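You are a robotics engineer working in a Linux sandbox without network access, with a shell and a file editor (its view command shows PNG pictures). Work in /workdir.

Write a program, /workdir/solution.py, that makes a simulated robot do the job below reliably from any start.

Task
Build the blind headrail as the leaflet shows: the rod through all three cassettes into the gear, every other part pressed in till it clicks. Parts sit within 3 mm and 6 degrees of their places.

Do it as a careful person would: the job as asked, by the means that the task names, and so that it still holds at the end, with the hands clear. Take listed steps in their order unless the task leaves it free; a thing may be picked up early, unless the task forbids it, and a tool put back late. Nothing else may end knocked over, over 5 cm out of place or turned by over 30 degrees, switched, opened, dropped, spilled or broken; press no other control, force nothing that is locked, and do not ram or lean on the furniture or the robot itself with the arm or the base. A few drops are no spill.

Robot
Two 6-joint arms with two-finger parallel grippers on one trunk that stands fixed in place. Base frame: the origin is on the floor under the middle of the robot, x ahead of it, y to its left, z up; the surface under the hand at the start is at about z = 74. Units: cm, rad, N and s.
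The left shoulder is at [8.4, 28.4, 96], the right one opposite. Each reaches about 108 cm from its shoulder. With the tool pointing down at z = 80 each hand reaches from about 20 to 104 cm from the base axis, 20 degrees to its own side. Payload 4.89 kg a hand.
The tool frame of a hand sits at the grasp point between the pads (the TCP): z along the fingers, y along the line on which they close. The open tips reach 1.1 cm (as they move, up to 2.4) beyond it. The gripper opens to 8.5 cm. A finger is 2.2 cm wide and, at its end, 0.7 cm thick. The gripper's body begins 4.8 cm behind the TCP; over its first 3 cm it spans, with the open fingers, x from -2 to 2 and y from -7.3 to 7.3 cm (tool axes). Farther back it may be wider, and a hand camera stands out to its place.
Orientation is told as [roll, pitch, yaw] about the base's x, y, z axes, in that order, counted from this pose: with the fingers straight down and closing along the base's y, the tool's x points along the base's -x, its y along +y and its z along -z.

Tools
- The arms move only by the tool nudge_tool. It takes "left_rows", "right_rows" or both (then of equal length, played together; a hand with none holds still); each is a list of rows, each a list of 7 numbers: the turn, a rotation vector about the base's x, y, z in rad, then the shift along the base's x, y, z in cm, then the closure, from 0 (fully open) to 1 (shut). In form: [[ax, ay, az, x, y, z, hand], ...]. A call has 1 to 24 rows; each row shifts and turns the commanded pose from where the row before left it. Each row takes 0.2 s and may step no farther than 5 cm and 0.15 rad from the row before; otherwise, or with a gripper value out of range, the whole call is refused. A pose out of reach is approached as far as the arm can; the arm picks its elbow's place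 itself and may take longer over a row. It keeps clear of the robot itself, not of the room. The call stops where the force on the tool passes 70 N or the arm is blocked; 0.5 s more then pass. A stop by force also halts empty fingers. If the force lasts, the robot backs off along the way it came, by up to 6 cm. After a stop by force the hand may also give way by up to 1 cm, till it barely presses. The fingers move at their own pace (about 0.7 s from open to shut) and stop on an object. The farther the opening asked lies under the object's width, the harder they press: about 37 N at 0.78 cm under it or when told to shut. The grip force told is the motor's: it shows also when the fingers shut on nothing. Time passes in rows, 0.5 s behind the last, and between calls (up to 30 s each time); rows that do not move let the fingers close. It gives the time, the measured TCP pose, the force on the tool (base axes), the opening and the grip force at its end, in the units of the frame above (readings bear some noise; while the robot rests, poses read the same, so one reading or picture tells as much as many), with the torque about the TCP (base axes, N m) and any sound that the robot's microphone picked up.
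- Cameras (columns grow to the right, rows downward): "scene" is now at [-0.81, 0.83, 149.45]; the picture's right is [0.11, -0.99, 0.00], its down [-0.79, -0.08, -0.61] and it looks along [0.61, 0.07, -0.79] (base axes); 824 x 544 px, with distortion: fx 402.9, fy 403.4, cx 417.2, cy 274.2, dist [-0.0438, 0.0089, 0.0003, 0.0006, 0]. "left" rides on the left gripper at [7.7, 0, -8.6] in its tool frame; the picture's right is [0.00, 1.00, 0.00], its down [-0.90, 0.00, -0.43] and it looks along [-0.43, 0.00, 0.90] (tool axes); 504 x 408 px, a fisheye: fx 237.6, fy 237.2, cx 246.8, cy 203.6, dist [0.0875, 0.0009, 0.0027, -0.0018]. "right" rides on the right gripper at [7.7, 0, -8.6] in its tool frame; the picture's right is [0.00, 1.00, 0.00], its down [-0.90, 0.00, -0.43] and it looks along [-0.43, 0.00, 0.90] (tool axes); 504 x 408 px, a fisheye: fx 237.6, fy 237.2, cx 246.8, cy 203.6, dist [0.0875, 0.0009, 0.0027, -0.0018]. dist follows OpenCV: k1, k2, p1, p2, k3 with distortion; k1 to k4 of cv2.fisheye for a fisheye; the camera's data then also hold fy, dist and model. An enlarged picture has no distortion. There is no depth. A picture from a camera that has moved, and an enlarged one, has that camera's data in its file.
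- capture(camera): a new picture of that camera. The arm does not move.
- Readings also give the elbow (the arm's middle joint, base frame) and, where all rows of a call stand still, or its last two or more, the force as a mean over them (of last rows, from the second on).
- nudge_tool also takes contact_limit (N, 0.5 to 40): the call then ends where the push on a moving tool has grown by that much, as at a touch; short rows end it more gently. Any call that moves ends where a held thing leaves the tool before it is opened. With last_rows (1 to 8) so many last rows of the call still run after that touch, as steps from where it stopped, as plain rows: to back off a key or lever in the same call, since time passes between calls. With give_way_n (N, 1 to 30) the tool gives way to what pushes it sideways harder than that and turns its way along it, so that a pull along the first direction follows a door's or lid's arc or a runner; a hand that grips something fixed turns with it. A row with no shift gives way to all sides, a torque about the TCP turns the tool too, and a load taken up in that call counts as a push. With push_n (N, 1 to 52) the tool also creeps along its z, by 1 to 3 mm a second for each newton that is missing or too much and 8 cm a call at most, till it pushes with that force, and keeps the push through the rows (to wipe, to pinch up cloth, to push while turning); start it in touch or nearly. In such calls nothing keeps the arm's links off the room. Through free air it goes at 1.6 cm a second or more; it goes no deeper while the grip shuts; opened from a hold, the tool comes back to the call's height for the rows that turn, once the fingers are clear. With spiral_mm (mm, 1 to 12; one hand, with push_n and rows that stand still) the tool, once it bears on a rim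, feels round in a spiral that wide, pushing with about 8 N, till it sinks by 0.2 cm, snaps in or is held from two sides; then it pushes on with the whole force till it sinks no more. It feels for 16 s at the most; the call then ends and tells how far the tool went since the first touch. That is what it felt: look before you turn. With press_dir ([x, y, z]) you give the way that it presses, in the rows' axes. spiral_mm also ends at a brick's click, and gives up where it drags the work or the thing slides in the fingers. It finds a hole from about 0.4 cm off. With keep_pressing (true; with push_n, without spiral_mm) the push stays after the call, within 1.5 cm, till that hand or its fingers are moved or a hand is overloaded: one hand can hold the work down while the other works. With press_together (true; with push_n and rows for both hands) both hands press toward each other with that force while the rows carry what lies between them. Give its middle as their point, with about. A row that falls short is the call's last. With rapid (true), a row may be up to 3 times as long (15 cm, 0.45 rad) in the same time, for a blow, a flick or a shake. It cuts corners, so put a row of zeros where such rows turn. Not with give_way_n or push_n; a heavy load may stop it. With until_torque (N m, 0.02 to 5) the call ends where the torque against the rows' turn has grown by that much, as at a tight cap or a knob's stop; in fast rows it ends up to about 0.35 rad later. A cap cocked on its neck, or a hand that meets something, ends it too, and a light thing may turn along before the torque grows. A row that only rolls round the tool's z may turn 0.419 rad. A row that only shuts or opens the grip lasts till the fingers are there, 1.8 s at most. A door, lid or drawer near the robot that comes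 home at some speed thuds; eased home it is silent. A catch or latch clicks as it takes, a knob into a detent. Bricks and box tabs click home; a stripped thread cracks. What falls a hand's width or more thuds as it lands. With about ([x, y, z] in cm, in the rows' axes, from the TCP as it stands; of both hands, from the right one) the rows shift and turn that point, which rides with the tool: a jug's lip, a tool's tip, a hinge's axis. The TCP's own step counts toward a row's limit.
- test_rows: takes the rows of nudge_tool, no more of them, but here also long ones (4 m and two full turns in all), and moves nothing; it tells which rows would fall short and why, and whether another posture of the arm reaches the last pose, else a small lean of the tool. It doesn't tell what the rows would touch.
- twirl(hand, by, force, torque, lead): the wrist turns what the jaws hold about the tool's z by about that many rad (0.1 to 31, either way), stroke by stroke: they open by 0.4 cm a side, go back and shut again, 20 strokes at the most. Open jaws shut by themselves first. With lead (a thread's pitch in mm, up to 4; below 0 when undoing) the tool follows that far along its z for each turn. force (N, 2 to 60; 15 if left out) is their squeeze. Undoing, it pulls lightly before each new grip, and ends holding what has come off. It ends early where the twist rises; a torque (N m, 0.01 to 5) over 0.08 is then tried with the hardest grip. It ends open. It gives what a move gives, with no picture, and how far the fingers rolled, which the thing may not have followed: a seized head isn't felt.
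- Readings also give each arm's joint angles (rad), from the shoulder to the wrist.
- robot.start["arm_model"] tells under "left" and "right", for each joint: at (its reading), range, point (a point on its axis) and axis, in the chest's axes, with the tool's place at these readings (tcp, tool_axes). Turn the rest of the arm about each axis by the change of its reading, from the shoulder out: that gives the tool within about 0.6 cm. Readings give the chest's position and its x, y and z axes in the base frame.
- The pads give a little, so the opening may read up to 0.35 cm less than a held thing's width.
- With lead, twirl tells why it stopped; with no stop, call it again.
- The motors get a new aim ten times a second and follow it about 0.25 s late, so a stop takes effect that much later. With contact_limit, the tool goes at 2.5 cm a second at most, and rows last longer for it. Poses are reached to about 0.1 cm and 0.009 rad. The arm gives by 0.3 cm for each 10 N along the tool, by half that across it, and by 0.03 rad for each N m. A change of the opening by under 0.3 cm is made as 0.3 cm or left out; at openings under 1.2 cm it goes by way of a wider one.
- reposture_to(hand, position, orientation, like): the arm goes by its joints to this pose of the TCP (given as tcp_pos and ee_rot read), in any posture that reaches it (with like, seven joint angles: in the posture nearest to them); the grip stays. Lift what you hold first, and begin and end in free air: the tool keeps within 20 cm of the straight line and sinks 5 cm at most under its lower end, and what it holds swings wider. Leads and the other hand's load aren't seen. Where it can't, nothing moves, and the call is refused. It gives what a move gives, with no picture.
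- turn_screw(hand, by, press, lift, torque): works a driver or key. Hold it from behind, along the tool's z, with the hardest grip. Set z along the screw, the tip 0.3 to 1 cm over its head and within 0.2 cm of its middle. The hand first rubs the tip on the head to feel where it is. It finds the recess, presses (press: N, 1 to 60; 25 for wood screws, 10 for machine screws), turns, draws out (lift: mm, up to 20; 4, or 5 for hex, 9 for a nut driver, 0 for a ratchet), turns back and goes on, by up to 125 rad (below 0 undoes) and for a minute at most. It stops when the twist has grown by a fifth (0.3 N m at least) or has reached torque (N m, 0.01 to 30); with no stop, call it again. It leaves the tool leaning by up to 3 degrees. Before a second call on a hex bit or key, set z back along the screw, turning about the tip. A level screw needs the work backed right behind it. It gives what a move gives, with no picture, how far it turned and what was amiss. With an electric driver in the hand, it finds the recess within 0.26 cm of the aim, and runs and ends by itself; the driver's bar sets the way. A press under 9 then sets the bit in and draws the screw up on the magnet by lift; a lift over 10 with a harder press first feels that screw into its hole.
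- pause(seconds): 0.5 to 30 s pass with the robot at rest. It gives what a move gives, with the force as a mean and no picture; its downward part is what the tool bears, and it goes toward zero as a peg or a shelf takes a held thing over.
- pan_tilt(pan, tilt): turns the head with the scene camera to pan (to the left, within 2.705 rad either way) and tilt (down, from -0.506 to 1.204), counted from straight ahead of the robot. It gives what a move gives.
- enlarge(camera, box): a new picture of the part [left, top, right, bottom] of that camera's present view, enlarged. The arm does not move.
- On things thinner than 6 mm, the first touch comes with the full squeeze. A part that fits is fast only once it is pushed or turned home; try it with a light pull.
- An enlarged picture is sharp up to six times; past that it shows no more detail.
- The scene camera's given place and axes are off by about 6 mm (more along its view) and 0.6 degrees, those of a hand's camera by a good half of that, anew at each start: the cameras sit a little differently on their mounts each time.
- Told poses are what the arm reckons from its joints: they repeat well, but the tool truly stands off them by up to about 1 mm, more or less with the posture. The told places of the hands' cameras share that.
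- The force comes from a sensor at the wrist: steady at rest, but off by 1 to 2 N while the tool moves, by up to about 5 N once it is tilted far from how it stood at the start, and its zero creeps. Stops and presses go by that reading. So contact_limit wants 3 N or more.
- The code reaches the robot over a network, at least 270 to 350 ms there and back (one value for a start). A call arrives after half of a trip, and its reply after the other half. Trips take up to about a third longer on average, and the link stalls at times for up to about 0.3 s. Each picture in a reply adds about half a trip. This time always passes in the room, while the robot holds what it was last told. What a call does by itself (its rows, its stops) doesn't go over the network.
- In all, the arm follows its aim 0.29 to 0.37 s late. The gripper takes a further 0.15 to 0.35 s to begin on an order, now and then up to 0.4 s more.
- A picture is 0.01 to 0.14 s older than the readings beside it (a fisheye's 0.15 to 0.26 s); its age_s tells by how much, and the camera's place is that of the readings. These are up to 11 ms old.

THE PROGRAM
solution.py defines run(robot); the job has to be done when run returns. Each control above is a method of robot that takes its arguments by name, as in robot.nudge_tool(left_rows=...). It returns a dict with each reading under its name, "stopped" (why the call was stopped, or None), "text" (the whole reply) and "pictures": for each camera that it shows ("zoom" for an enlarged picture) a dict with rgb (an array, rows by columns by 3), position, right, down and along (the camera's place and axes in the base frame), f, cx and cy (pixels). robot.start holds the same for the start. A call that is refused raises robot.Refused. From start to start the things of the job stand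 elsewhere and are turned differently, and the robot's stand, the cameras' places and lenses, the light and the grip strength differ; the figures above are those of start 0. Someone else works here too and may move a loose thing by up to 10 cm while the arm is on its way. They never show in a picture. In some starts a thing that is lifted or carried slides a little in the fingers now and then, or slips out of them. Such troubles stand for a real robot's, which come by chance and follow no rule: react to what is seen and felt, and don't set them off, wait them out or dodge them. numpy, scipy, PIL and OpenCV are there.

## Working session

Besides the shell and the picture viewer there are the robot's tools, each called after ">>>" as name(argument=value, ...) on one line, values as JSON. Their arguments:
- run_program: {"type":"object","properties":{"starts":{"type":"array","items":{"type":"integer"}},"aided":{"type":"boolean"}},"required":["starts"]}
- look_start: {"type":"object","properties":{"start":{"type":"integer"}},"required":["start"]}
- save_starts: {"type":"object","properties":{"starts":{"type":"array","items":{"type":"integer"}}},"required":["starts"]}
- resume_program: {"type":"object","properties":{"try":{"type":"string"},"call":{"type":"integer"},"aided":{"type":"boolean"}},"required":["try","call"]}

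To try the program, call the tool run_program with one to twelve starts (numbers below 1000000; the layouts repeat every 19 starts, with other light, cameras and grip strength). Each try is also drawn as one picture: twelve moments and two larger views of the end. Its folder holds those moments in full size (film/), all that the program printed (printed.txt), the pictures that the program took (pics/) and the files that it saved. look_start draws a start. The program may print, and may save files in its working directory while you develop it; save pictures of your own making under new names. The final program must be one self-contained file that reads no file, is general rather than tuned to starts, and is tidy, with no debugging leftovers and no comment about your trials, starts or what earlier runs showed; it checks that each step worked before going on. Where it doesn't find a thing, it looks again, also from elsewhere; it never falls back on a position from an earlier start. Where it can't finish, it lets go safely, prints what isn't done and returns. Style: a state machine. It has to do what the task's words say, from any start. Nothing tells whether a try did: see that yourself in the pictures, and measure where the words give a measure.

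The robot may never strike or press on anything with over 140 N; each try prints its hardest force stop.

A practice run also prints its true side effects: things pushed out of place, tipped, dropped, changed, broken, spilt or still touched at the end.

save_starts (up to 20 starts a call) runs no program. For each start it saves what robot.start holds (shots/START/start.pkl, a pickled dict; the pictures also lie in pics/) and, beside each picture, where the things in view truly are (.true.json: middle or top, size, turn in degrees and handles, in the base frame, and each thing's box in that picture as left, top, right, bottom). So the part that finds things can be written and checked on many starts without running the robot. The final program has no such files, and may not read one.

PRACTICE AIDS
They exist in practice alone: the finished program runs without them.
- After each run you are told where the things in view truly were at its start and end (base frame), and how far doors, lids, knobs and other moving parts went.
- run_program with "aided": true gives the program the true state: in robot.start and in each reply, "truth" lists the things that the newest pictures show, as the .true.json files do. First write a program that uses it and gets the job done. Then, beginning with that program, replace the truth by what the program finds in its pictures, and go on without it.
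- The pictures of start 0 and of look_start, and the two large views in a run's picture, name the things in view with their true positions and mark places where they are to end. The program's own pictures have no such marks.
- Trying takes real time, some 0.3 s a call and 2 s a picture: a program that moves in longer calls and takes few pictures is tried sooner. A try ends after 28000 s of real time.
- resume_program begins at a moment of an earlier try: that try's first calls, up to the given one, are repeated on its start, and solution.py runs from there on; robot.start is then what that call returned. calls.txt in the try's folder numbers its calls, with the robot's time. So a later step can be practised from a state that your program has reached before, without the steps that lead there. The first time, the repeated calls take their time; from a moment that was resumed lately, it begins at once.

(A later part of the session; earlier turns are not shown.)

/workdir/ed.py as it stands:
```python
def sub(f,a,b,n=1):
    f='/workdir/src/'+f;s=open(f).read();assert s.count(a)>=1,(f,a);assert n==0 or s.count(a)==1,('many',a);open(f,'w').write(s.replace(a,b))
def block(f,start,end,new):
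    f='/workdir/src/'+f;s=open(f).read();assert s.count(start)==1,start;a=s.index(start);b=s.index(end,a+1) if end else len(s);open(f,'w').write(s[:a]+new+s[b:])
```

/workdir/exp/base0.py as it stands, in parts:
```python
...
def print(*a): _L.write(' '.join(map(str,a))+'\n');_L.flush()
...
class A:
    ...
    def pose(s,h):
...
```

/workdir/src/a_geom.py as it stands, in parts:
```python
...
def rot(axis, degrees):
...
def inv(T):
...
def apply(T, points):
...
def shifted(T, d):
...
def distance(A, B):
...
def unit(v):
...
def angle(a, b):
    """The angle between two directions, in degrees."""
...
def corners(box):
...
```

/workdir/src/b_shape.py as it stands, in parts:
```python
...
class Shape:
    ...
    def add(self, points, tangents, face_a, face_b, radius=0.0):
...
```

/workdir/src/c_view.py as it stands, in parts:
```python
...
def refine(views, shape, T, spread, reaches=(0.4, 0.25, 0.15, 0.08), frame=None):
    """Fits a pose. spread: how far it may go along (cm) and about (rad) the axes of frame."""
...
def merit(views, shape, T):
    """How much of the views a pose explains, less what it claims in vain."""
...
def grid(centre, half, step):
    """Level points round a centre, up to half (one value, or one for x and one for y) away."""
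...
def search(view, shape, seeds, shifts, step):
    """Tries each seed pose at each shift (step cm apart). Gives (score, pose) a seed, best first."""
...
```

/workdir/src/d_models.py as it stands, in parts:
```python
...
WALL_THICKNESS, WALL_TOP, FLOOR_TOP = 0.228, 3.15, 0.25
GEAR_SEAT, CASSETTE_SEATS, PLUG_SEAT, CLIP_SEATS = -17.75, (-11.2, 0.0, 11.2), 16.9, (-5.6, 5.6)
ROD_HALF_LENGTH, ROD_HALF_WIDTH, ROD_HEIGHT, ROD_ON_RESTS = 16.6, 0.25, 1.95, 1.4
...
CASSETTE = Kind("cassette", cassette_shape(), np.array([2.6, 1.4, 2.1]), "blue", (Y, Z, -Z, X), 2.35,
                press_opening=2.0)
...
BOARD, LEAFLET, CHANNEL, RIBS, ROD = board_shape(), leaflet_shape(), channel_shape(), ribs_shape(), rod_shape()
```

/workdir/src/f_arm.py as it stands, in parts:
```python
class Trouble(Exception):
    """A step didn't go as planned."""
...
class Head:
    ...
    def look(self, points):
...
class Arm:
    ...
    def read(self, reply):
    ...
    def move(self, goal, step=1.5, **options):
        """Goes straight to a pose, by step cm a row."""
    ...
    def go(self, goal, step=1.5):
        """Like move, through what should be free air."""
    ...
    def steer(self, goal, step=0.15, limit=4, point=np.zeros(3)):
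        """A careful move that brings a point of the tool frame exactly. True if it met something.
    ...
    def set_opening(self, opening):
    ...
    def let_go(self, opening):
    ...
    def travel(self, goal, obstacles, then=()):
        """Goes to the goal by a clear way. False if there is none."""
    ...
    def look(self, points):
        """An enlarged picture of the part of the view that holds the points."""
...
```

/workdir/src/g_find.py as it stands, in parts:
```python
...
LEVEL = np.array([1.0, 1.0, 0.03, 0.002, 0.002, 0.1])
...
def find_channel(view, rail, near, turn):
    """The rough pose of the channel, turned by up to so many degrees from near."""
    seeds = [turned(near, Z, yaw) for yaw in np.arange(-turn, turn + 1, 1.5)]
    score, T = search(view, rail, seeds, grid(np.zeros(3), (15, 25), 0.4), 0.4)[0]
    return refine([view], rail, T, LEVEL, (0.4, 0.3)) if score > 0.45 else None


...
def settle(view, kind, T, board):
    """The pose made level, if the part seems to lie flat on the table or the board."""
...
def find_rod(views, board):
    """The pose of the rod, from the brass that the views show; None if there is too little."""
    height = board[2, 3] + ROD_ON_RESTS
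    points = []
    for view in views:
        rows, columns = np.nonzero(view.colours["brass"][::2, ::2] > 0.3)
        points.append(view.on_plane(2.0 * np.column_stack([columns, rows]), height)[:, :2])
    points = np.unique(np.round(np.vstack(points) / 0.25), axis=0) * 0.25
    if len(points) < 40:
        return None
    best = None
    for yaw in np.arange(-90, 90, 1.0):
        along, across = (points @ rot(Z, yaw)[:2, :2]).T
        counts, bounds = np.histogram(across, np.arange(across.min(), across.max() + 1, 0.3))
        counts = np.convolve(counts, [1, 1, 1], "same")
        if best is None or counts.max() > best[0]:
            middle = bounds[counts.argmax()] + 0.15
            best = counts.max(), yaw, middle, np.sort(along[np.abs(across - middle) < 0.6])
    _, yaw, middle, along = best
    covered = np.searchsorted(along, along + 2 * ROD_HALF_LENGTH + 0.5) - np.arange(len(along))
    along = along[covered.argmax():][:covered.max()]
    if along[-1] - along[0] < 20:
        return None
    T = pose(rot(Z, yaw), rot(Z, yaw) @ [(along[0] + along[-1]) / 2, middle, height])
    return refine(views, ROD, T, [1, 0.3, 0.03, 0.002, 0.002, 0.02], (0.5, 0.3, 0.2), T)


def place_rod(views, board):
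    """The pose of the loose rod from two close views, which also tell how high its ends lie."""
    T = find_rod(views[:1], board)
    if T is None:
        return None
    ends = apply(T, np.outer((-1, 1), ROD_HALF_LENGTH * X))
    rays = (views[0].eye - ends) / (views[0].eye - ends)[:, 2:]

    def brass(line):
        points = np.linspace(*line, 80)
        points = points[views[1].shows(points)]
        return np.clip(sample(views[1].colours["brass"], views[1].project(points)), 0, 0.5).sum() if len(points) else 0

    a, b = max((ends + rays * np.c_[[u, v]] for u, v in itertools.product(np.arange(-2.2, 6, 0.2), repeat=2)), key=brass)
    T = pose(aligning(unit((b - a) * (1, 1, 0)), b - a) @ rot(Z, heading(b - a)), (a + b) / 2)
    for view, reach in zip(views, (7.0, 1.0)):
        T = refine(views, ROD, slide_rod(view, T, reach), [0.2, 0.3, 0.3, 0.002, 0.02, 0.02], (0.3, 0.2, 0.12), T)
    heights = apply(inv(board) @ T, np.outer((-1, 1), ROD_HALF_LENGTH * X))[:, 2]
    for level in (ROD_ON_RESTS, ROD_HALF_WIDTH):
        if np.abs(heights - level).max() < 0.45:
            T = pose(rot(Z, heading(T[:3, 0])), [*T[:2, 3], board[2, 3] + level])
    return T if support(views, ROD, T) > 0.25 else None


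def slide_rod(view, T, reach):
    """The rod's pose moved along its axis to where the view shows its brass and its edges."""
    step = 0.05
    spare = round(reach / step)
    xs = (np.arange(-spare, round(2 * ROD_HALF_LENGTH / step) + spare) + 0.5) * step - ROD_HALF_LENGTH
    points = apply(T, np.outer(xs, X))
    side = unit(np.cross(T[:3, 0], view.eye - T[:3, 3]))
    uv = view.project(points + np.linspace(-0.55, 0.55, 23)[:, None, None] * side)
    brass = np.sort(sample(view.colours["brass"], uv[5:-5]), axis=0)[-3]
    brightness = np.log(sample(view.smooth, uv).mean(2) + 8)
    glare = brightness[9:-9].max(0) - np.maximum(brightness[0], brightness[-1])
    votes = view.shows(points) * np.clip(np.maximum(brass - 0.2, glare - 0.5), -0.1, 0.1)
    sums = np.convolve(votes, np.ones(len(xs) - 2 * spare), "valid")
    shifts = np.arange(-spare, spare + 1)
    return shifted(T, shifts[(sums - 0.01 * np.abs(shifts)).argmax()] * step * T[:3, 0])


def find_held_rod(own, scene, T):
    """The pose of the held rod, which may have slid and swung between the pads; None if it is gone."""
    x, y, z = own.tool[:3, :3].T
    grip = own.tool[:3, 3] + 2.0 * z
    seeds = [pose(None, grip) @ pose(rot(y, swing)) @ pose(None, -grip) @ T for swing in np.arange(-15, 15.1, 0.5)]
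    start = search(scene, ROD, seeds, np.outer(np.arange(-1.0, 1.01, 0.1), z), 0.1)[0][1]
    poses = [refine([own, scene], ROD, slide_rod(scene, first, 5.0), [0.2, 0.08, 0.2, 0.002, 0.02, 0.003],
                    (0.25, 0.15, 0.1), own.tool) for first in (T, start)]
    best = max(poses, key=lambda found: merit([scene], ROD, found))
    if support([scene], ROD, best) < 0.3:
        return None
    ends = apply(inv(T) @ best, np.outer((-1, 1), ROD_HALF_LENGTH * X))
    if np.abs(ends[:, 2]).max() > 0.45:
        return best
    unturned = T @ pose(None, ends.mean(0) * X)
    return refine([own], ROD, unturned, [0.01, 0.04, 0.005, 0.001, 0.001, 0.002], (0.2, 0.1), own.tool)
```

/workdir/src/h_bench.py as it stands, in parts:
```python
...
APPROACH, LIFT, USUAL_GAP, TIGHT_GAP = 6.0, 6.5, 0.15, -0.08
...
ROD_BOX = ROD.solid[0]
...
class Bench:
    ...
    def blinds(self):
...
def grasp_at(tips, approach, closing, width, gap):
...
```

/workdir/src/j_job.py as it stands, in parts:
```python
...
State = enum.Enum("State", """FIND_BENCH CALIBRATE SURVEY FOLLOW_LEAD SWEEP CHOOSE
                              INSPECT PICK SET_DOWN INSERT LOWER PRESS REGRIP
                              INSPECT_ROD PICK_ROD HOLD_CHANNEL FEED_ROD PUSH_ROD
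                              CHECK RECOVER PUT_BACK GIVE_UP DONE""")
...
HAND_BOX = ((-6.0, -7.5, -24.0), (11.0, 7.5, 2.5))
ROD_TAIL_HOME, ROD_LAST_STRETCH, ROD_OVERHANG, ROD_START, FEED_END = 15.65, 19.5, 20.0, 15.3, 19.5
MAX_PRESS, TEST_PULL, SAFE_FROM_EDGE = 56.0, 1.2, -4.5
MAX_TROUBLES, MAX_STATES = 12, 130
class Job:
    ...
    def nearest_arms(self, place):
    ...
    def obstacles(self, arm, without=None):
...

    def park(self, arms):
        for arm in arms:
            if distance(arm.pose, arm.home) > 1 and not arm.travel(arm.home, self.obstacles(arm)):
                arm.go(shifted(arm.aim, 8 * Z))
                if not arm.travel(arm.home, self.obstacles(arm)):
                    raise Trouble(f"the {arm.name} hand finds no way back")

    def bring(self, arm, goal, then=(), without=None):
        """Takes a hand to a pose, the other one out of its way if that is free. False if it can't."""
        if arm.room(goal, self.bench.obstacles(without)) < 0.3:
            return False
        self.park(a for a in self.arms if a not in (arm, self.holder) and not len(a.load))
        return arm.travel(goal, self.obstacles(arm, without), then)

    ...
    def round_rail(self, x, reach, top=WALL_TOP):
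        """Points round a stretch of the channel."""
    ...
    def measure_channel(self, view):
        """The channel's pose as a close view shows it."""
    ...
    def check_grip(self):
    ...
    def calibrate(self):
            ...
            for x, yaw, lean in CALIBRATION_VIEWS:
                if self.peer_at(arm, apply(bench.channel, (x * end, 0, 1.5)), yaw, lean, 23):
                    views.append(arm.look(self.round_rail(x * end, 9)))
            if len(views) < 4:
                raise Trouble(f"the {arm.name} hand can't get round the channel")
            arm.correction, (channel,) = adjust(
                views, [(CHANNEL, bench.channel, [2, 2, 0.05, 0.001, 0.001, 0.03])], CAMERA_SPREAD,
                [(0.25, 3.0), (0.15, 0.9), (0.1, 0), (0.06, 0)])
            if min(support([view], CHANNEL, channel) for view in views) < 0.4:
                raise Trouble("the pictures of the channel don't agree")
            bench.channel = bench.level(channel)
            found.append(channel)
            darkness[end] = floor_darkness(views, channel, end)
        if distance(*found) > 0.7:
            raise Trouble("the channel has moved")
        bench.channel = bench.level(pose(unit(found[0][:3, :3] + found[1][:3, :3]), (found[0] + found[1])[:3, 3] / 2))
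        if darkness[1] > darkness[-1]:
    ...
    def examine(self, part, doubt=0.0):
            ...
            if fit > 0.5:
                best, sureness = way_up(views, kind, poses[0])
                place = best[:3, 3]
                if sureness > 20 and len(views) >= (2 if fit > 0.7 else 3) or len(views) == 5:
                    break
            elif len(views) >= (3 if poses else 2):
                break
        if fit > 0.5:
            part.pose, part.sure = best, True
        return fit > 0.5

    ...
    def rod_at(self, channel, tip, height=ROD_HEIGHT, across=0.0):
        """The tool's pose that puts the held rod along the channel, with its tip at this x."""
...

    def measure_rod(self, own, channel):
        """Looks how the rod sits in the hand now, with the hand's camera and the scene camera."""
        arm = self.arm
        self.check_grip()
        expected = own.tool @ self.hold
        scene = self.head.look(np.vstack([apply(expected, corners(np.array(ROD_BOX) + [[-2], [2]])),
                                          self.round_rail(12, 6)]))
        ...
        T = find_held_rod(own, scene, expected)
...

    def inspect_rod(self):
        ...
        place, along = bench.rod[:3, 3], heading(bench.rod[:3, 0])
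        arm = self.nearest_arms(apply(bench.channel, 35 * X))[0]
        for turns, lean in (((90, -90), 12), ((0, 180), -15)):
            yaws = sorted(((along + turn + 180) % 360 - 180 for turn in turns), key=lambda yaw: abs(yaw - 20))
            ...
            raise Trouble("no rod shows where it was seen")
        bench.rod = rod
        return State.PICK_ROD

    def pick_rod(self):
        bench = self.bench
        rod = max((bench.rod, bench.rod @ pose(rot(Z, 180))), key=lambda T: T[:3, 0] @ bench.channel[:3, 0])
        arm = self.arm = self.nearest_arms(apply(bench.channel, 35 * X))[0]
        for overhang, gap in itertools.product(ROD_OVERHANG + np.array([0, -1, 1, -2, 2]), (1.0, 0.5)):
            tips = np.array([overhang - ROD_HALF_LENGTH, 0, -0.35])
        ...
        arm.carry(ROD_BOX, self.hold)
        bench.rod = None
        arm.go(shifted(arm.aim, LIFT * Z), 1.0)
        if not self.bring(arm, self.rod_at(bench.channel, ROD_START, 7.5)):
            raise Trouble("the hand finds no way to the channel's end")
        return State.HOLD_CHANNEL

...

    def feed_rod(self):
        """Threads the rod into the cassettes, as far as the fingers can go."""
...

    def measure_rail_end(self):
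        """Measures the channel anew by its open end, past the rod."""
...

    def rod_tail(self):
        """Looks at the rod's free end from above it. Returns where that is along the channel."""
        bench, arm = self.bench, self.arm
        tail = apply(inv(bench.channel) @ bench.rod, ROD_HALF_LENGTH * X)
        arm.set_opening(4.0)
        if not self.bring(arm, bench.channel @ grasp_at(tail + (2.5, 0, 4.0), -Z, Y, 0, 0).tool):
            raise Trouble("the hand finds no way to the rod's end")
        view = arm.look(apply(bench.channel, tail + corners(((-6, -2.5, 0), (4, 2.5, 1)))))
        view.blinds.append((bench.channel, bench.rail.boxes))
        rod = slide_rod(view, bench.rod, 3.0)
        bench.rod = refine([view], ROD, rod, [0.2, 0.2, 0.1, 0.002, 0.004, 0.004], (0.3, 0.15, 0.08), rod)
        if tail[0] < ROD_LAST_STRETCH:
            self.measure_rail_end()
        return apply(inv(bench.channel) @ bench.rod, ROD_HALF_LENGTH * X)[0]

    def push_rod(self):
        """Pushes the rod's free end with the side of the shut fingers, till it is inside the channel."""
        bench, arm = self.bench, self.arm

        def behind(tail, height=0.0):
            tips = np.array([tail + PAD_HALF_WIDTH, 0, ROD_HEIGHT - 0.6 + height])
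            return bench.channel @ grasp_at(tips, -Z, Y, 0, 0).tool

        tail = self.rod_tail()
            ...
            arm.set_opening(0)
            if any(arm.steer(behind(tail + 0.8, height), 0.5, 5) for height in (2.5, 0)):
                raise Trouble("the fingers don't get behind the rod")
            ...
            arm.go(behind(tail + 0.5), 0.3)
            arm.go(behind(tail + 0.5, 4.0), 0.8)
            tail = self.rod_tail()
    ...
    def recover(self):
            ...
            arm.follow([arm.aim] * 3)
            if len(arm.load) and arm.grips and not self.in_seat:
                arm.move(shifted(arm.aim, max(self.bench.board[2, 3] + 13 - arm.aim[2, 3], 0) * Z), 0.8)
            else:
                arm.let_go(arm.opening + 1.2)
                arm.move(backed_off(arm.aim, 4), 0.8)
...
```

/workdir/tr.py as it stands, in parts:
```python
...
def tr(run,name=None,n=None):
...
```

```bash
cd /workdir && grep -v '^   \[' runs/025_start111/out.txt | cut -c1-170 | awk '/INSPECT_ROD/{f=1} f' | grep -v 'find_near' | head -130 | sed -n 50,130p
```

```text
  > find_held_rod 0.3s sup 0.46 0.84 moved [-0.01  0.06  0.56] [-0.77 -0.01 -0.03] TRUE d=[-0.    0.04  0.51] yaw -89.0 tilt 90
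== PUSH_ROD call 733 t 1338.5 real 1576 rod 
  > slide_rod 0.0s [-0.01  0.25  0.  ] TRUE d=[-0.03  0.24  0.46] yaw -89.0 tilt 90
  > slide_rod 0.0s [ 0.05 -3.    0.  ] TRUE d=[-0.2   4.9   0.35] yaw -89.0 tilt 90
  > slide_rod 0.0s [ 0.05 -3.    0.  ] TRUE d=[-0.28  9.94  0.35] yaw -89.0 tilt 90
PRINT PUSH_ROD: the fingers don't get behind the rod
== RECOVER call 762 t 1398.5 real 1681 rod 
== SURVEY call 768 t 1411.1 real 1698 rod 
== HOLD_CHANNEL call 779 t 1419.3 real 1709 rod 
  > find_rail 0.2s sup 0.89 marks 0.78 moved [ 0.45  0.09 -0.04] 0.73deg TRUE d=[ 0.39  0.13 -0.04] yaw -89.0 tilt 0
== PUSH_ROD call 785 t 1436.0 real 1719 rod 
  > slide_rod 0.0s [ 0.11 -3.   -0.  ] TRUE d=[-0.45  7.65  0.34] yaw -88.0 tilt 90
  > find_rail 0.2s sup 0.90 marks 0.58 moved [-0.16 -0.09  0.04] -1.33deg TRUE d=[0.13 0.04 0.04] yaw -88.0 tilt 0
  > slide_rod 0.0s [-0.08  3.    0.  ] TRUE d=[ 0.58 25.64  0.35] yaw -91.0 tilt 90
  > find_rail 0.2s sup 0.90 marks 0.75 moved [-0.32  0.17  0.06] -1.06deg TRUE d=[0.11 0.01 0.06] yaw -89.0 tilt 0
== SURVEY call 807 t 1481.8 real 1795 plug 
  > changes 0.3s [[(58.1), (-5.0)], [(58.2), (18.0)], [(55.5), (23.0)], [(56.0), (-14.1)], [(58.1), (6.3)], [(58.0), (12.6)]]
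  > find_parts 1.1s [('plug', 0.85, 'd=[ 0.48  0.16 -0.07] y')]
== CHOOSE call 818 t 1489.9 real 1809 plug 
== INSPECT call 818 t 1489.9 real 1809 plug [ 68.18 -16.64  75.73] x[-0.   -0.04  1.  ] z[-1.   -0.05 -0.01]
  > way_up 0.0s plug sure 26 sup 0.79 [ 67.77 -16.9   75.78] x[0.   0.02 1.  ] z[ 1.   -0.01 -0.  ] TRUE d=[ 0.07 -0.1  -0.02] yaw 59.0 tilt 90
  > way_up 0.0s plug sure 11 sup 0.85 [ 67.75 -16.86  75.84] x[-0.    0.02  1.  ] z[1. 0. 0.] TRUE d=[ 0.05 -0.06  0.04] yaw 59.0 tilt 90
  > way_up 0.0s plug sure 13 sup 0.84 [ 67.79 -16.83  75.79] x[-0.01 -0.01  1.  ] z[-1.   -0.   -0.01] TRUE d=[ 0.09 -0.03 -0.01] yaw 59.0 tilt 90
  > way_up 0.0s plug sure 3 sup 0.80 [ 67.79 -16.83  75.78] x[-0.   -0.01  1.  ] z[1. 0. 0.] TRUE d=[ 0.09 -0.03 -0.02] yaw 59.0 tilt 90
  > way_up 0.0s plug sure 0 sup 0.81 [ 67.78 -16.84  75.78] x[-0. -0.  1.] z[1. 0. 0.] TRUE d=[ 0.08 -0.04 -0.02] yaw 59.0 tilt 90
== PICK call 835 t 1528.3 real 1837 plug [ 67.78 -16.84  75.78] x[-0. -0.  1.] z[1. 0. 0.]
  > find_again 0.0s plug sup 0.91 moved [-0.02  0.01 -0.07] 1.7deg TRUE d=[ 0.06 -0.03 -0.09] yaw 59.0 tilt 90
== SET_DOWN call 843 t 1547.8 real 1851 plug [ 67.75 -16.82  75.79] x[-0.  0.  1.] z[ 1.   -0.01  0.  ]
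  > find_held 0.2s plug sup 0.79 moved [-0.04  0.    0.02] 0.0deg TRUE d=[ 0.05 -0.04 -0.01] yaw 180.0 tilt 0
== CHOOSE call 851 t 1563.4 real 1866 plug [ 67.69 -16.83  77.1 ] x[-1.  0.  0.] z[0. 0. 1.]
== PICK call 851 t 1563.4 real 1866 plug [ 67.69 -16.83  77.1 ] x[-1.  0.  0.] z[0. 0. 1.]
  > find_again 0.0s plug sup 0.85 moved [ 0.07  0.04 -0.01] 0.3deg TRUE d=[ 0.07  0.01 -0.01] yaw -180.0 tilt 0
== INSERT call 859 t 1578.6 real 1878 plug [ 67.76 -16.79  77.09] x[-1.  0. -0.] z[-0.  0.  1.]
PRINT INSERT: TEST DROP
== RECOVER call 864 t 1586.4 real 1886 plug [ 67.76 -16.79  77.09] x[-1.  0. -0.] z[-0.  0.  1.]
== SURVEY call 868 t 1594.4 real 1890 plug [ 67.76 -16.79  77.09] x[-1.  0. -0.] z[-0.  0.  1.]
  > changes 0.3s [[(75.8), (-15.7)], [(65.7), (-17.9)], [(73.3), (-19.5)], [(82.5), (-16.4)], [(66.0), (-14.4)], [(69.7), (-15.7)]]
  > find_parts 0.7s [('plug', 0.9, 'd=[ 0.39  0.28 -0.  ] y')]
== CHOOSE call 877 t 1598.6 real 1900 plug [ 67.76 -16.79  77.09] x[-1.  0. -0.] z[-0.  0.  1.]
== INSPECT call 877 t 1598.6 real 1900 plug [ 78.29 -16.92  75.4 ] x[-0.33  0.94 -0.  ] z[0.94 0.33 0.  ]
  > way_up 0.0s plug sure 8 sup 0.80 [ 77.93 -17.22  75.38] x[-0.32  0.95 -0.  ] z[0.95 0.32 0.  ] TRUE d=[ 0.03 -0.02 -0.02] yaw 109.0 tilt 90
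  > way_up 0.0s plug sure 5 sup 0.86 [ 77.89 -17.2   75.42] x[-0.32  0.95 -0.01] z[0.95 0.32 0.  ] TRUE d=[-0.01 -0.    0.02] yaw 109.0 tilt 90
  > way_up 0.0s plug sure 9 sup 0.85 [ 77.9  -17.2   75.41] x[-0.32  0.95 -0.01] z[0.95 0.32 0.  ] TRUE d=[0.   0.   0.01] yaw 109.0 tilt 90
  > way_up 0.0s plug sure 28 sup 0.86 [ 77.91 -17.2   75.42] x[-0.32  0.95 -0.  ] z[0.95 0.32 0.  ] TRUE d=[0.01 0.   0.02] yaw 109.0 tilt 90
== PICK call 890 t 1625.5 real 1918 plug [ 77.91 -17.2   75.42] x[-0.32  0.95 -0.  ] z[0.95 0.32 0.  ]
  > find_again 0.0s plug sup 0.81 moved [-0.02 -0.04 -0.07] 1.1deg TRUE d=[-0.01 -0.04 -0.05] yaw 109.0 tilt 90
== SET_DOWN call 899 t 1648.4 real 1934 plug [ 77.89 -17.23  75.37] x[-0.32  0.95 -0.  ] z[0.95 0.32 0.  ]
  > find_held 0.1s plug sup 0.73 moved [ 0.01 -0.    0.01] 0.2deg TRUE d=[ 0.08 -0.06 -0.04] yaw 0.0 tilt 90
== CHOOSE call 907 t 1664.4 real 1949 plug [ 77.69 -16.74  75.4 ] x[1. 0. 0.] z[ 0. -1.  0.]
== PICK call 907 t 1664.4 real 1949 plug [ 77.69 -16.74  75.4 ] x[1. 0. 0.] z[ 0. -1.  0.]
  > find_again 0.0s plug sup 0.92 moved [ 0.01  0.02 -0.02] 0.6deg TRUE d=[ 0.1  -0.02 -0.02] yaw 0.0 tilt 90
== SET_DOWN call 915 t 1680.6 real 1961 plug [ 77.69 -16.73  75.39] x[1.   0.01 0.  ] z[ 0.01 -1.   -0.  ]
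  > find_held 0.1s plug sup 0.82 moved [-0.02  0.   -0.03] 0.0deg TRUE d=[-0.04 -0.12 -0.02] yaw 0.0 tilt 0
== CHOOSE call 923 t 1696.0 real 1975 plug [ 77.69 -16.77  76.2 ] x[1. 0. 0.] z[0. 0. 1.]
== PICK call 923 t 1696.0 real 1975 plug [ 77.69 -16.77  76.2 ] x[1. 0. 0.] z[0. 0. 1.]
  > find_again 0.0s plug sup 0.90 moved [ 0.    0.05 -0.01] 0.6deg TRUE d=[-0.01 -0.02 -0.01] yaw 0.0 tilt 0
== INSERT call 931 t 1712.4 real 1987 plug [ 77.71 -16.72  76.19] x[ 1.    0.01 -0.  ] z[ 0. -0.  1.]
PRINT INSERT: the right hand was stopped on its way: stopped in row 15 (right hand): the held thing left the tool; the commanded pose is now the measured one
== RECOVER call 933 t 1716.6 real 1992 plug [ 77.71 -16.72  76.19] x[ 1.    0.01 -0.  ] z[ 0. -0.  1.]
== SURVEY call 937 t 1724.4 real 1996 plug [ 77.71 -16.72  76.19] x[ 1.    0.01 -0.  ] z[ 0. -0.  1.]
  > changes 0.3s [[(69.9), (-14.9)], [(75.9), (-14.6)], [(74.0), (-18.4)], [(67.3), (-18.4)], [(64.2), (-14.7)]]
  > find_parts 0.9s [('plug', 0.88, 'd=[ 0.45  0.12 -0.08] y')]
== CHOOSE call 946 t 1728.6 real 2007 plug [ 77.71 -16.72  76.19] x[ 1.    0.01 -0.  ] z[ 0. -0.  1.]
== INSPECT call 946 t 1728.6 real 2007 plug [ 71.25 -15.38  77.02] x[-0.04  1.   -0.  ] z[-0.02  0.    1.  ]
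  > way_up 0.0s plug sure 18 sup 0.82 [ 70.83 -15.58  77.1 ] x[-0.03  1.   -0.01] z[-0.01  0.01  1.  ] TRUE d=[ 0.03 -0.08  0.  ] yaw -88.0 tilt 0
  > way_up 0.0s plug sure 15 sup 0.86 [ 70.83 -15.58  77.11] x[-0.03  1.   -0.02] z[-0.01  0.02  1.  ] TRUE d=[ 0.03 -0.08  0.01] yaw -88.0 tilt 0
  > way_up 0.0s plug sure 43 sup 0.88 [ 70.84 -15.58  77.09] x[-0.03  1.   -0.01] z[-0.01  0.01  1.  ] TRUE d=[ 0.04 -0.08 -0.01] yaw -88.0 tilt 0
== PICK call 955 t 1746.8 real 2019 plug [ 70.84 -15.58  77.09] x[-0.03  1.   -0.01] z[-0.01  0.01  1.  ]
  > find_again 0.0s plug sup 0.90 moved [-0.06  0.14  0.02] 1.8deg TRUE d=[-0.03  0.06  0.02] yaw -88.0 tilt 0
== INSERT call 965 t 1769.2 real 2034 plug [ 70.76 -15.44  77.1 ] x[-0.05  1.   -0.  ] z[-0.  0.  1.]
  > find_held 0.2s plug sup 0.84 moved [ 0.02 -0.06  0.03] 0.3deg TRUE d=[0.01 0.11 0.02] yaw -90.0 tilt 0
  > find_rail 0.2s sup 0.85 marks 0.68 moved [-0.52  0.05  0.03] 1.43deg TRUE d=[-0.41  0.06  0.03] yaw -89.0 tilt 0
  > find_held 0.1s plug sup 0.87 moved [-0.01 -0.    0.01] 0.1deg TRUE d=[-0.01  0.1  -0.07] yaw -89.0 tilt 0
  > find_rail 0.2s sup 0.85 marks 0.66 moved [-0.01  0.01  0.01] 0.02deg TRUE d=[-0.42  0.08  0.  ] yaw -89.0 tilt 0
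== LOWER call 975 t 1783.1 real 2055 plug [ 56.59 -13.1   81.13] x[-0.03  1.    0.  ] z[ 0. -0.  1.]
== PRESS call 998 t 1821.8 real 2112 plug [ 56.37 -13.01  77.08] x[-0.03  1.   -0.  ] z[-0.  0.  1.]
  > find_rail 0.2s sup 0.87 marks 0.67 moved [-0.13  0.29  0.01] -0.36deg TRUE d=[-0.35  0.06  0.01] yaw -90.0 tilt 0
  > find_held 0.2s plug sup 0.36 moved [-0.   -0.01  0.  ] 0.1deg TRUE d=[-2.61  4.27  1.07] yaw -169.0 tilt 90
  > seating [ 0.   -0.01 -0.  ] [ 0.   0.1 -0. ] clicked False TRUE [ 4.2   2.7  -1.05] tilt 90
  > find_rail 0.3s sup 0.87 marks 0.67 moved [0.   0.01 0.01] -0.02deg TRUE d=[-0.35  0.07  0.01] yaw -90.0 tilt 0
  > find_held 0.2s plug sup 0.38 moved [ 0.04 -0.01  0.01] 0.0deg TRUE d=[-2.62  4.32  1.05] yaw -169.0 tilt 90
```

```bash
cd /workdir && cp -r src /tmp/src_ctx8 && cat > /tmp/e1.py <<'EOF'
exec(open('/workdir/ed.py').read())
sub('g_find.py','''    score, T = search(view, rail, seeds, grid(np.zeros(3), (15, 25), 0.4), 0.4)[0]
    return refine([view], rail, T, LEVEL, (0.4, 0.3)) if score > 0.45 else None
''','''    found = search(view, rail, seeds, grid(np.zeros(3), (15, 25), 0.4), 0.4)
    poses = [refine([view], rail, T, LEVEL, (0.4, 0.3)) for score, T in found[:5] if score > 0.45]
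    return max(poses, key=lambda T: merit([view], rail, T), default=None)
''')
sub('j_job.py','for view in views) < 0.4:','for view in views) < 0.55:')
sub('j_job.py','''ROD_TAIL_HOME, ROD_LAST_STRETCH, ROD_OVERHANG, ROD_START, FEED_END = 15.65, 19.5, 20.0, 15.3, 19.5
''','''ROD_OVERHANG, ROD_START, FEED_END = 20.0, 15.3, 19.5
ROD_TIP_THREADED, ROD_LAST_STRETCH, ROD_TAIL_HOME = 1.3, 19.5, 15.65
FEED_NUDGES = ((0, 0), (0, 0.22), (0, -0.22), (0.2, 0), (-0.2, 0), (0, 0.42), (0, -0.42))
''')
block('j_job.py','    def park(self, arms):','    def bring(','''    def park(self, arms):
        for arm in arms:
            for _ in range(4):
                if distance(arm.pose, arm.home) < 1 or arm.travel(arm.home, self.obstacles(arm)):
                    break
                homeward = unit((arm.home - arm.aim)[:3, 3] * (1, 1, 0))
                arm.move(shifted(arm.aim, 4 * (Z + homeward)), 0.5, contact_limit=5)
            else:
                raise Trouble(f"the {arm.name} hand finds no way back")

''')
sub('j_job.py','''            part.pose, part.sure = best, True
''','''            part.pose, part.sure = settle(views[-1], kind, best, bench.board), True
''')
sub('j_job.py','''    def measure_rod(self, own, channel):''','''    def rod_tip(self, rod):
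        """Where a rod's tip is along the channel; infinite if the rod isn't in line with the cassettes."""
        rod = inv(self.bench.channel) @ rod
        x, y, z = apply(rod, -ROD_HALF_LENGTH * X)
        return x if angle(rod[:3, 0], X) < 8 and abs(y) < 1.2 and z < WALL_TOP else np.inf

    def draw_back(self):
        """Draws the held rod out of the cassettes, if it has got in there."""
        tip = self.rod_tip(self.arm.pose @ self.hold)
        if tip < ROD_START - 0.5:
            for x in (tip, ROD_START):
                self.arm.move(self.rod_at(self.bench.channel, x), 0.4)
            self.taken_at = self.arm.aim

    def measure_rod(self, own, channel):''')
sub('j_job.py','''        bench.rod = rod
        return State.PICK_ROD

    def pick_rod(self):
        bench = self.bench
        rod = max((bench.rod, bench.rod @ pose(rot(Z, 180))), key=lambda T: T[:3, 0] @ bench.channel[:3, 0])
        arm = self.arm = self.nearest_arms(apply(bench.channel, 35 * X))[0]
''','''        bench.rod = max((rod, rod @ pose(rot(Z, 180))), key=lambda T: T[:3, 0] @ bench.channel[:3, 0])
        self.in_seat = self.rod_tip(bench.rod) < ROD_TIP_THREADED
        return State.HOLD_CHANNEL if self.in_seat else State.PICK_ROD

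    def pick_rod(self):
        bench, arm, rod = self.bench, self.arm, self.bench.rod
''')
sub('j_job.py','''        arm = self.nearest_arms(apply(bench.channel, 35 * X))[0]
        for turns''','''        arm = self.arm = self.nearest_arms(apply(bench.channel, 35 * X))[0]
        for turns''')
sub('j_job.py','''        bench.rod = None
        arm.go(shifted(arm.aim, LIFT * Z), 1.0)
''','''        bench.rod = None
        self.draw_back()
        arm.go(shifted(arm.aim, LIFT * Z), 1.0)
''')
block('j_job.py','    def feed_rod(self):','    def measure_rail_end','''    def aim_rod(self):
        """Lowers the rod's tip into the channel, before the first cassette."""
        arm = self.arm
        arm.go(self.rod_at(self.bench.channel, 1.0, 7.5))
        view = arm.look(self.round_rail(14, 7, 7.5))
        view.blinds.append((view.tool @ self.hold, [np.array(ROD_BOX) + [[-0.1], [0.1]]]))
        channel = self.sighted_channel = self.measure_channel(view)
        view.blinds.pop()
        self.measure_rod(view, channel)
        arm.go(self.rod_at(channel, ROD_START, 7.5))
        if any(arm.steer(self.rod_at(channel, ROD_START, h), 0.5, 5) for h in (4.0, ROD_HEIGHT)):
            raise Trouble("the rod met something on its way down")
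        self.measure_rod(arm.look(apply(arm.pose @ self.hold, corners(((-9, -1.5, 0), (4, 1.5, 0))))), channel)
        return State.FEED_ROD

    def feed_rod(self):
        """Threads the rod into the cassettes, as far as the fingers can go."""
        arm, channel = self.arm, self.sighted_channel
        mouth, rest = CASSETTE_SEATS[-1] + CASSETTE.half[0], arm.force
        line = np.array([0.0, ROD_HEIGHT])

        def advance(tip, step, limit):
            in_mouth = apply(self.hold, (max(mouth - 1.0 - tip, 0) - ROD_HALF_LENGTH) * X)
            stopped = arm.steer(self.rod_at(channel, tip, line[1], line[0]), step, limit, in_mouth)
            self.check_grip()
            return stopped

        def get_past(edge, limit):
            for tried in line + FEED_NUDGES:
                arm.go(self.rod_at(channel, edge + 1.0, line[1], line[0]), 0.3)
                line[:] = tried
                if not any(advance(edge + ahead, 0.15, limit) for ahead in (1.0, 0.4, -1.5)):
                    return
            raise Trouble("the rod doesn't find a cassette's hole")

        get_past(mouth, 5)
        for _ in range(10):
            left = apply(inv(channel), arm.pose[:3, 3])[0] - FEED_END
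            if left < 0.2:
                break
            line += np.clip(0.05 * ((arm.force - rest) @ channel[:3, :3])[1:], -0.25, 0.25)
            if advance(self.rod_tip(arm.pose @ self.hold) - min(left, 3.0), 0.2, 8):
                get_past(self.rod_tip(arm.pose @ self.hold), 8)
        self.bench.rod, self.in_seat = arm.pose @ self.hold, True
        arm.let_go(2.0)
        arm.go(shifted(arm.aim, 4 * Z), 0.8)
        return State.PUSH_ROD

''')
EOF
python3 /tmp/e1.py; grep -v '^   \[' runs/025_start107/out.txt | grep -n 'FEED_ROD\|PUSH_ROD' | head; awk '/== FEED_ROD/{f=1} /== PUSH_ROD/{if(f)exit} f' runs/025_start107/out.txt | cut -c1-230 | head -40
```

```text
266:== FEED_ROD call 726 t 1337.3 real 1480 rod 
269:PRINT FEED_ROD: TEST DROP
280:== FEED_ROD call 776 t 1421.1 real 1569 rod 
284:== PUSH_ROD call 796 t 1467.2 real 1651 rod 
288:PRINT PUSH_ROD: the fingers don't get behind the rod
293:== PUSH_ROD call 848 t 1560.6 real 1785 rod 
295:PRINT PUSH_ROD: the fingers don't get behind the rod
300:== PUSH_ROD call 878 t 1611.1 real 1842 rod 
302:PRINT PUSH_ROD: the fingers don't get behind the rod
307:== PUSH_ROD call 908 t 1661.2 real 1899 rod 
== FEED_ROD call 726 t 1337.3 real 1480 rod 
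   [727] t=1340.4 r 11  [66.22, -7.68, 84.63] [-0.003, 0.004, -1.573] F [-0.1, -0.4, -0.3] w 0.49 g 37.5  
   [728] enlarge right 
  > find_rail 0.2s sup 0.92 marks 0.61 moved [ 0.37 -0.05  0.03] -0.64deg TRUE d=[0.28 0.01 0.03] yaw -90.0 tilt 0
   [729] enlarge scene 
  > find_held_rod 0.3s sup 0.34 0.57 moved [ 0.   -0.07 -0.  ] [ 0.   -0.    0.01] TRUE d=[ 0.   -0.03  0.08] yaw -90.0 tilt 1
   [730] t=1345.0 r 11  [66.23, -21.97, 84.62] [-0.004, -0.003, -1.59] F [0.0, -0.1, -0.3] w 0.49 g 38.4  
   [731] t=1347.7 r 9 5 [66.27, -22.02, 81.1] [-0.004, -0.002, -1.59] F [-0.1, -0.4, 0.0] w 0.49 g 37.4  
   [732] t=1349.8 r 6 5 [66.25, -22.01, 79.03] [-0.004, -0.003, -1.59] F [-0.2, -0.3, 0.0] w 0.49 g 37.6  
   [733] enlarge right 
   [735] t=1351.7 r 1  [66.26, -22.01, 79.03] [-0.004, -0.002, -1.59] F [-0.3, -0.2, 0.0] w 0.49 g 37.6  
   [736] t=1353.6 r 3  [66.26, -22.01, 79.04] [-0.004, -0.002, -1.59] F [-0.2, -0.2, 0.5] w 1.8 g 0.0  
PRINT FEED_ROD: TEST DROP
== RECOVER call 736 t 1353.6 real 1509 rod 
   [737] t=1355.2 r 3  [66.25, -22.01, 79.03] [-0.004, -0.002, -1.59] F [-0.1, -0.1, 0.5] w 1.8 g 0.0  
   [738] t=1357.1 r 3  [66.25, -22.01, 79.03] [-0.004, -0.003, -1.59] F [-0.1, -0.2, 0.7] w 3.01 g 0.0  
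   [739] t=1359.2 r 6  [66.25, -22.0, 83.04] [-0.004, -0.003, -1.59] F [0.1, -0.2, 0.0] w 3.01 g 0.1  
   [740] t=1360.9 r 4  [66.22, -22.01, 86.98] [-0.004, -0.002, -1.59] F [0.0, -0.4, 0.1] w 3.01 g 0.2  
   [741] t=1362.8 l 3  [66.32, 27.87, 79.05] [0.003, -0.002, 1.571] F [-0.1, 0.3, -0.3] w 4.84 g 0.0  
   [742] t=1365.3 l 8  [66.32, 27.85, 85.06] [0.003, -0.002, 1.571] F [0.3, 0.0, -0.7] w 4.84 g 0.0  
== SURVEY call 742 t 1365.3 real 1521 rod 
   [744] t=1369.4 l 14  [42.05, 46.92, 104.08] [-0.003, -0.002, 0.003] F [0.2, 0.3, -0.8] w 4.84 g 0.1  
   [746] t=1373.4 r 14  [41.93, -47.0, 104.0] [-0.002, 0.002, 0.0] F [-0.3, -0.1, 0.3] w 3.01 g 0.1  
   [747] enlarge scene 
   [748] enlarge scene 
   [749] enlarge scene 
   [750] enlarge scene 
   [751] enlarge scene 
   [752] enlarge scene 
   [753] enlarge scene 
  > find_rod 0.1s TRUE d=[-1.05 -1.22  0.8 ] yaw -91.0 tilt 1
== CHOOSE call 753 t 1373.4 real 1532 rod 
== INSPECT_ROD call 753 t 1373.4 real 1532 rod 
   [755] t=1381.4 r 11  [56.32, -19.31, 93.44] [0.0, -0.206, -0.047] F [0.0, -0.5, 0.6] w 3.01 g 0.1  
   [756] enlarge right 
   [758] t=1385.8 r 14  [65.34, -19.98, 95.64] [-0.002, 0.262, 1.524] F [0.0, 0.0, 0.3] w 3.01 g 0.1  
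   [759] enlarge right 
  > place_rod 0.7s [ 66.33 -18.62  75.15] x[0.03 1.   0.  ] z[0. 0. 1.] sup 0.82 TRUE d=[ 0.03 -0.02 -0.35] yaw -91.0 tilt 1
== PICK_ROD call 759 t 1385.8 real 1539 rod 
   [761] t=1393.1 r 24  [66.34, -21.91, 84.34] [-0.009, -0.021, -1.367] F [-0.2, -0.3, 0.5] w 3.01 g 0.0  
```

```bash
cd /workdir && cat > /tmp/e2.py <<'EOF'
exec(open('/workdir/ed.py').read())
block('j_job.py','    def aim_rod(self):','    def measure_rail_end','''    def aim_rod(self):
        """Lowers the rod's tip into the channel, before the first cassette. Returns the channel's pose."""
        arm = self.arm
        arm.go(self.rod_at(self.bench.channel, 1.0, 7.5))
        view = arm.look(self.round_rail(14, 7, 7.5))
        view.blinds.append((view.tool @ self.hold, [np.add(ROD_BOX, [[-0.1], [0.1]])]))
        channel = self.measure_channel(view)
        view.blinds.pop()
        self.measure_rod(view, channel)
        arm.go(self.rod_at(channel, ROD_START, 7.5))
        if any(arm.steer(self.rod_at(channel, ROD_START, h), 0.5, 5) for h in (4.0, ROD_HEIGHT)):
            raise Trouble("the rod met something on its way down")
        self.measure_rod(arm.look(apply(arm.pose @ self.hold, corners(((-9, -1.5, 0), (4, 1.5, 0))))), channel)
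        return channel

    def feed_rod(self):
        """Threads the rod into the cassettes, as far as the fingers can go."""
        arm, channel = self.arm, self.aim_rod()
        mouth, rest, offset = CASSETTE_SEATS[-1] + CASSETTE.half[0], arm.force, np.zeros(2)

        def at(tip):
            return self.rod_at(channel, tip, ROD_HEIGHT + offset[1], offset[0])

        def advance(tip, step, limit):
            in_mouth = apply(self.hold, (max(mouth - 1.0 - tip, 0) - ROD_HALF_LENGTH) * X)
            stopped = arm.steer(at(tip), step, limit, in_mouth)
            self.check_grip()
            return stopped

        def get_past(edge, limit):
            for nudged in offset + FEED_NUDGES:
                offset[:] = nudged
                if not any(advance(edge + ahead, 0.15, limit) for ahead in (1.0, 0.4, -1.5)):
                    return
                arm.go(at(edge + 1.0), 0.3)
            raise Trouble("the rod doesn't find a cassette's hole")

        get_past(mouth, 5)
        while (left := apply(inv(channel), arm.pose[:3, 3])[0] - FEED_END) > 0.2:
            offset[:] = np.clip(offset + 0.05 * (arm.force - rest) @ channel[:3, 1:3], -0.7, 0.7)
            if advance(self.rod_tip(arm.pose @ self.hold) - min(left, 3.0), 0.2, 8):
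                if self.rod_tip(arm.pose @ self.hold) < ROD_TIP_THREADED:
                    break
                get_past(self.rod_tip(arm.pose @ self.hold), 8)
        self.bench.rod, self.in_seat = arm.pose @ self.hold, True
        arm.let_go(2.0)
        arm.go(shifted(arm.aim, 4 * Z), 0.8)
        return State.PUSH_ROD

''')
block('j_job.py','    def rod_tail(self):','    def push_rod','''    def rod_tail(self):
        """Looks along the rod for its free end. Returns where that is along the channel."""
        bench, arm = self.bench, self.arm
        arm.set_opening(4.0)
        tail = apply(inv(bench.channel) @ bench.rod, ROD_HALF_LENGTH * X)
        for _ in range(8):
            if not self.bring(arm, bench.channel @ grasp_at(tail + (2.5, 0, 4.0), -Z, Y, 0, 0).tool):
                raise Trouble("the hand finds no way to the rod's end")
            view = arm.look(apply(bench.channel, tail + corners(((-6, -2.5, 0), (4, 2.5, 1)))))
            view.blinds.append((bench.channel, bench.rail.boxes))
            rod = slide_rod(view, bench.rod, 3.0)
            bench.rod = refine([view], ROD, rod, [0.2, 0.2, 0.1, 0.002, 0.004, 0.004], (0.3, 0.15, 0.08), rod)
            if tail[0] < ROD_LAST_STRETCH:
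                self.measure_rail_end()
            expected, tail = tail, apply(inv(bench.channel) @ bench.rod, ROD_HALF_LENGTH * X)
            if not ROD_TAIL_HOME - 0.85 < tail[0] < ROD_TIP_THREADED + 1 + 2 * ROD_HALF_LENGTH:
                break
            if abs(tail - expected)[0] < 2.5:
                return tail[0]
        self.in_seat = False
        raise Trouble("the rod's end isn't where it should be")

''')
sub('j_job.py','ROD_HEIGHT - 0.6 + height]','ROD_HEIGHT - 1.0 + height]')
sub('j_job.py','for height in (2.5, 0)):','for height in (2.9, 0)):')
sub('j_job.py','arm.go(behind(tail + 0.5, 4.0), 0.8)','arm.go(behind(tail + 0.5, 4.4), 0.8)')
sub('j_job.py','''            if len(arm.load) and arm.grips and not self.in_seat:
''','''            if len(arm.load) and arm.grips and not self.in_seat:
                if self.part is None:
                    self.draw_back()
''')
sub('g_find.py','along[-1] - along[0] < 20','along[-1] - along[0] < 13')
sub('g_find.py','zip(views, (7.0, 1.0))','zip(views, (10.5, 1.0))')
EOF
python3 /tmp/e2.py; cat > /tmp/t30.py <<'EOF'
exec(open('/workdir/tr.py').read())
import glob
for run in sorted(os.path.basename(d) for d in glob.glob('/workdir/runs/025_*')):
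    for k,nm,a,r,t in tr(run,'place_rod'):
        views,board=a
        # raw heights
        src=open('/workdir/src/g_find.py').read()
        import re
        f=src[src.index('def place_rod'):src.index('def slide_rod')].replace('    for level in','    H.append(heights)\n    for level in')
        H=[];exec(f)
        T=place_rod(views,board)
        q=[x for x in t if 'rod' in x['name'] and 'rest' not in x['name']]
        print(run,k,'place',np.round(H[0],2) if H else None,'true z',round(q[0]['centre'][2]-74.9,2),q[0]['tilt'],'d',None if T is None else np.round(T[:3,3]-q[0]['centre'],2))
    for k,nm,a,r,t in tr(run,'find_held_rod'):
        f=src[src.index('def find_held_rod'):].replace('    if np.abs(ends','    H.append((ends[:,2],best))\n    if np.abs(ends')
        H=[];exec(f);T=find_held_rod(*a)
        q=[x for x in t if 'rod' in x['name'] and 'rest' not in x['name']]
        if H: print(run,k,'   held ends',np.round(H[0][0],2),'best d',np.round(H[0][1][:3,3]-q[0]['centre'],2),'prior d',np.round(a[2][:3,3]-q[0]['centre'],2),q[0]['tilt'])
EOF
python3 /tmp/t30.py
```

```text
025_start103 537 place [1.6  1.45] true z 1.4 0 d [ 0.04 -0.01 -0.  ]
025_start103 570 place [2.   0.44] true z 1.0 3 d [0.04 0.04 0.22]
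025_start103 591    held ends [-0.26  0.01] best d [ 0.06 -0.09  0.08] prior d [ 0.04 -0.07  0.21] 0
025_start103 596    held ends [-0.25  0.01] best d [ 0.07 -0.04  0.11] prior d [ 0.06 -0.08  0.23] 0
025_start104 492 place [1.52 1.33] true z 1.4 0 d [ 0.02  0.01 -0.  ]
025_start104 525 place [0.24 0.29] true z 0.2 0 d [0.05 0.08 0.05]
025_start104 546    held ends [ 0.08 -0.01] best d [-0.02 -0.02  0.06] prior d [-0.05  0.03  0.03] 0
025_start104 551    held ends [ 0.04 -0.03] best d [ 0.08 -0.01 -0.01] prior d [ 0.06  0.04 -0.02] 0
025_start106 653 place [1.51 1.38] true z 1.4 0 d [ 0.09 -0.14 -0.  ]
025_start106 704 place [0.32 0.7 ] true z 0.6 1 d [ 0.04 -0.43 -0.09]
025_start106 674    held ends [0.14 0.06] best d [-0.   -0.04  0.02] prior d [-0.04 -0.1  -0.08] 0
025_start106 724    held ends [ 0.39 -0.18] best d [ 0.03 -0.12  0.03] prior d [-0.02 -0.42 -0.08] 1
025_start106 729    held ends [ 0.33 -0.16] best d [-0.02 -0.07  0.  ] prior d [-0.05 -0.09 -0.08] 1
025_start107 650 place [1.26 1.5 ] true z 1.4 0 d [ 0.03 -0.11 -0.  ]
025_start107 678 place [1.3  1.55] true z 1.4 0 d [ 0.04 -0.02 -0.  ]
025_start107 708 place [1.26 1.47] true z 1.4 0 d [ 0.02  0.01 -0.  ]
025_start107 759 place [0.17 0.56] true z 0.6 1 d [ 0.03 -0.02 -0.35]
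025_start107 729    held ends [-0.11 -0.04] best d [-0.04 -0.03  0.01] prior d [-0.    0.03  0.08] 1
025_start107 779    held ends [ 0.62 -0.43] best d [ 0.06  0.02 -0.21] prior d [-0.01 -0.   -0.31] 1
025_start107 784    held ends [-0.5  -0.14] best d [ 0.15 -0.3  -0.4 ] prior d [ 0.09  0.01 -0.08] 1
025_start108 645 place [1.55 1.46] true z 1.4 0 d [0.04 0.07 0.  ]
025_start108 696 place [0.43 0.79] true z 0.6 1 d [0.02 0.1  0.01]
025_start108 666    held ends [0.16 0.19] best d [-0.03 -0.05  0.11] prior d [-0.03  0.03 -0.06] 0
025_start108 716    held ends [ 0.22 -0.12] best d [-0.02 -0.02  0.12] prior d [-0.04  0.13  0.07] 0
025_start108 721    held ends [0.28 0.09] best d [0.02 1.77 0.25] prior d [ 0.01 -0.08  0.06] 1
025_start111 570 place [1.47 1.25] true z 1.4 0 d [ 0.1 -0.1 -0. ]
025_start111 616 place [5.89 0.25] true z 3.1 12 d [ 0.07  0.05 -0.03]
025_start111 644 place [0.23 0.35] true z 0.2 90 d [0.07 0.08 0.05]
025_start111 672 place [0.22 0.29] true z 0.2 90 d [ 0.12 -0.01  0.05]
025_start111 699 place [0.25 0.27] true z 0.2 90 d [0.12 0.01 0.05]
025_start111 718    held ends [0.   0.42] best d [ 0.03 -0.05  0.2 ] prior d [ 0.05 -0.09 -0.01] 90
025_start111 723    held ends [0.33 0.78] best d [-0.    0.04  0.51] prior d [ 0.01 -0.02 -0.05] 90
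```

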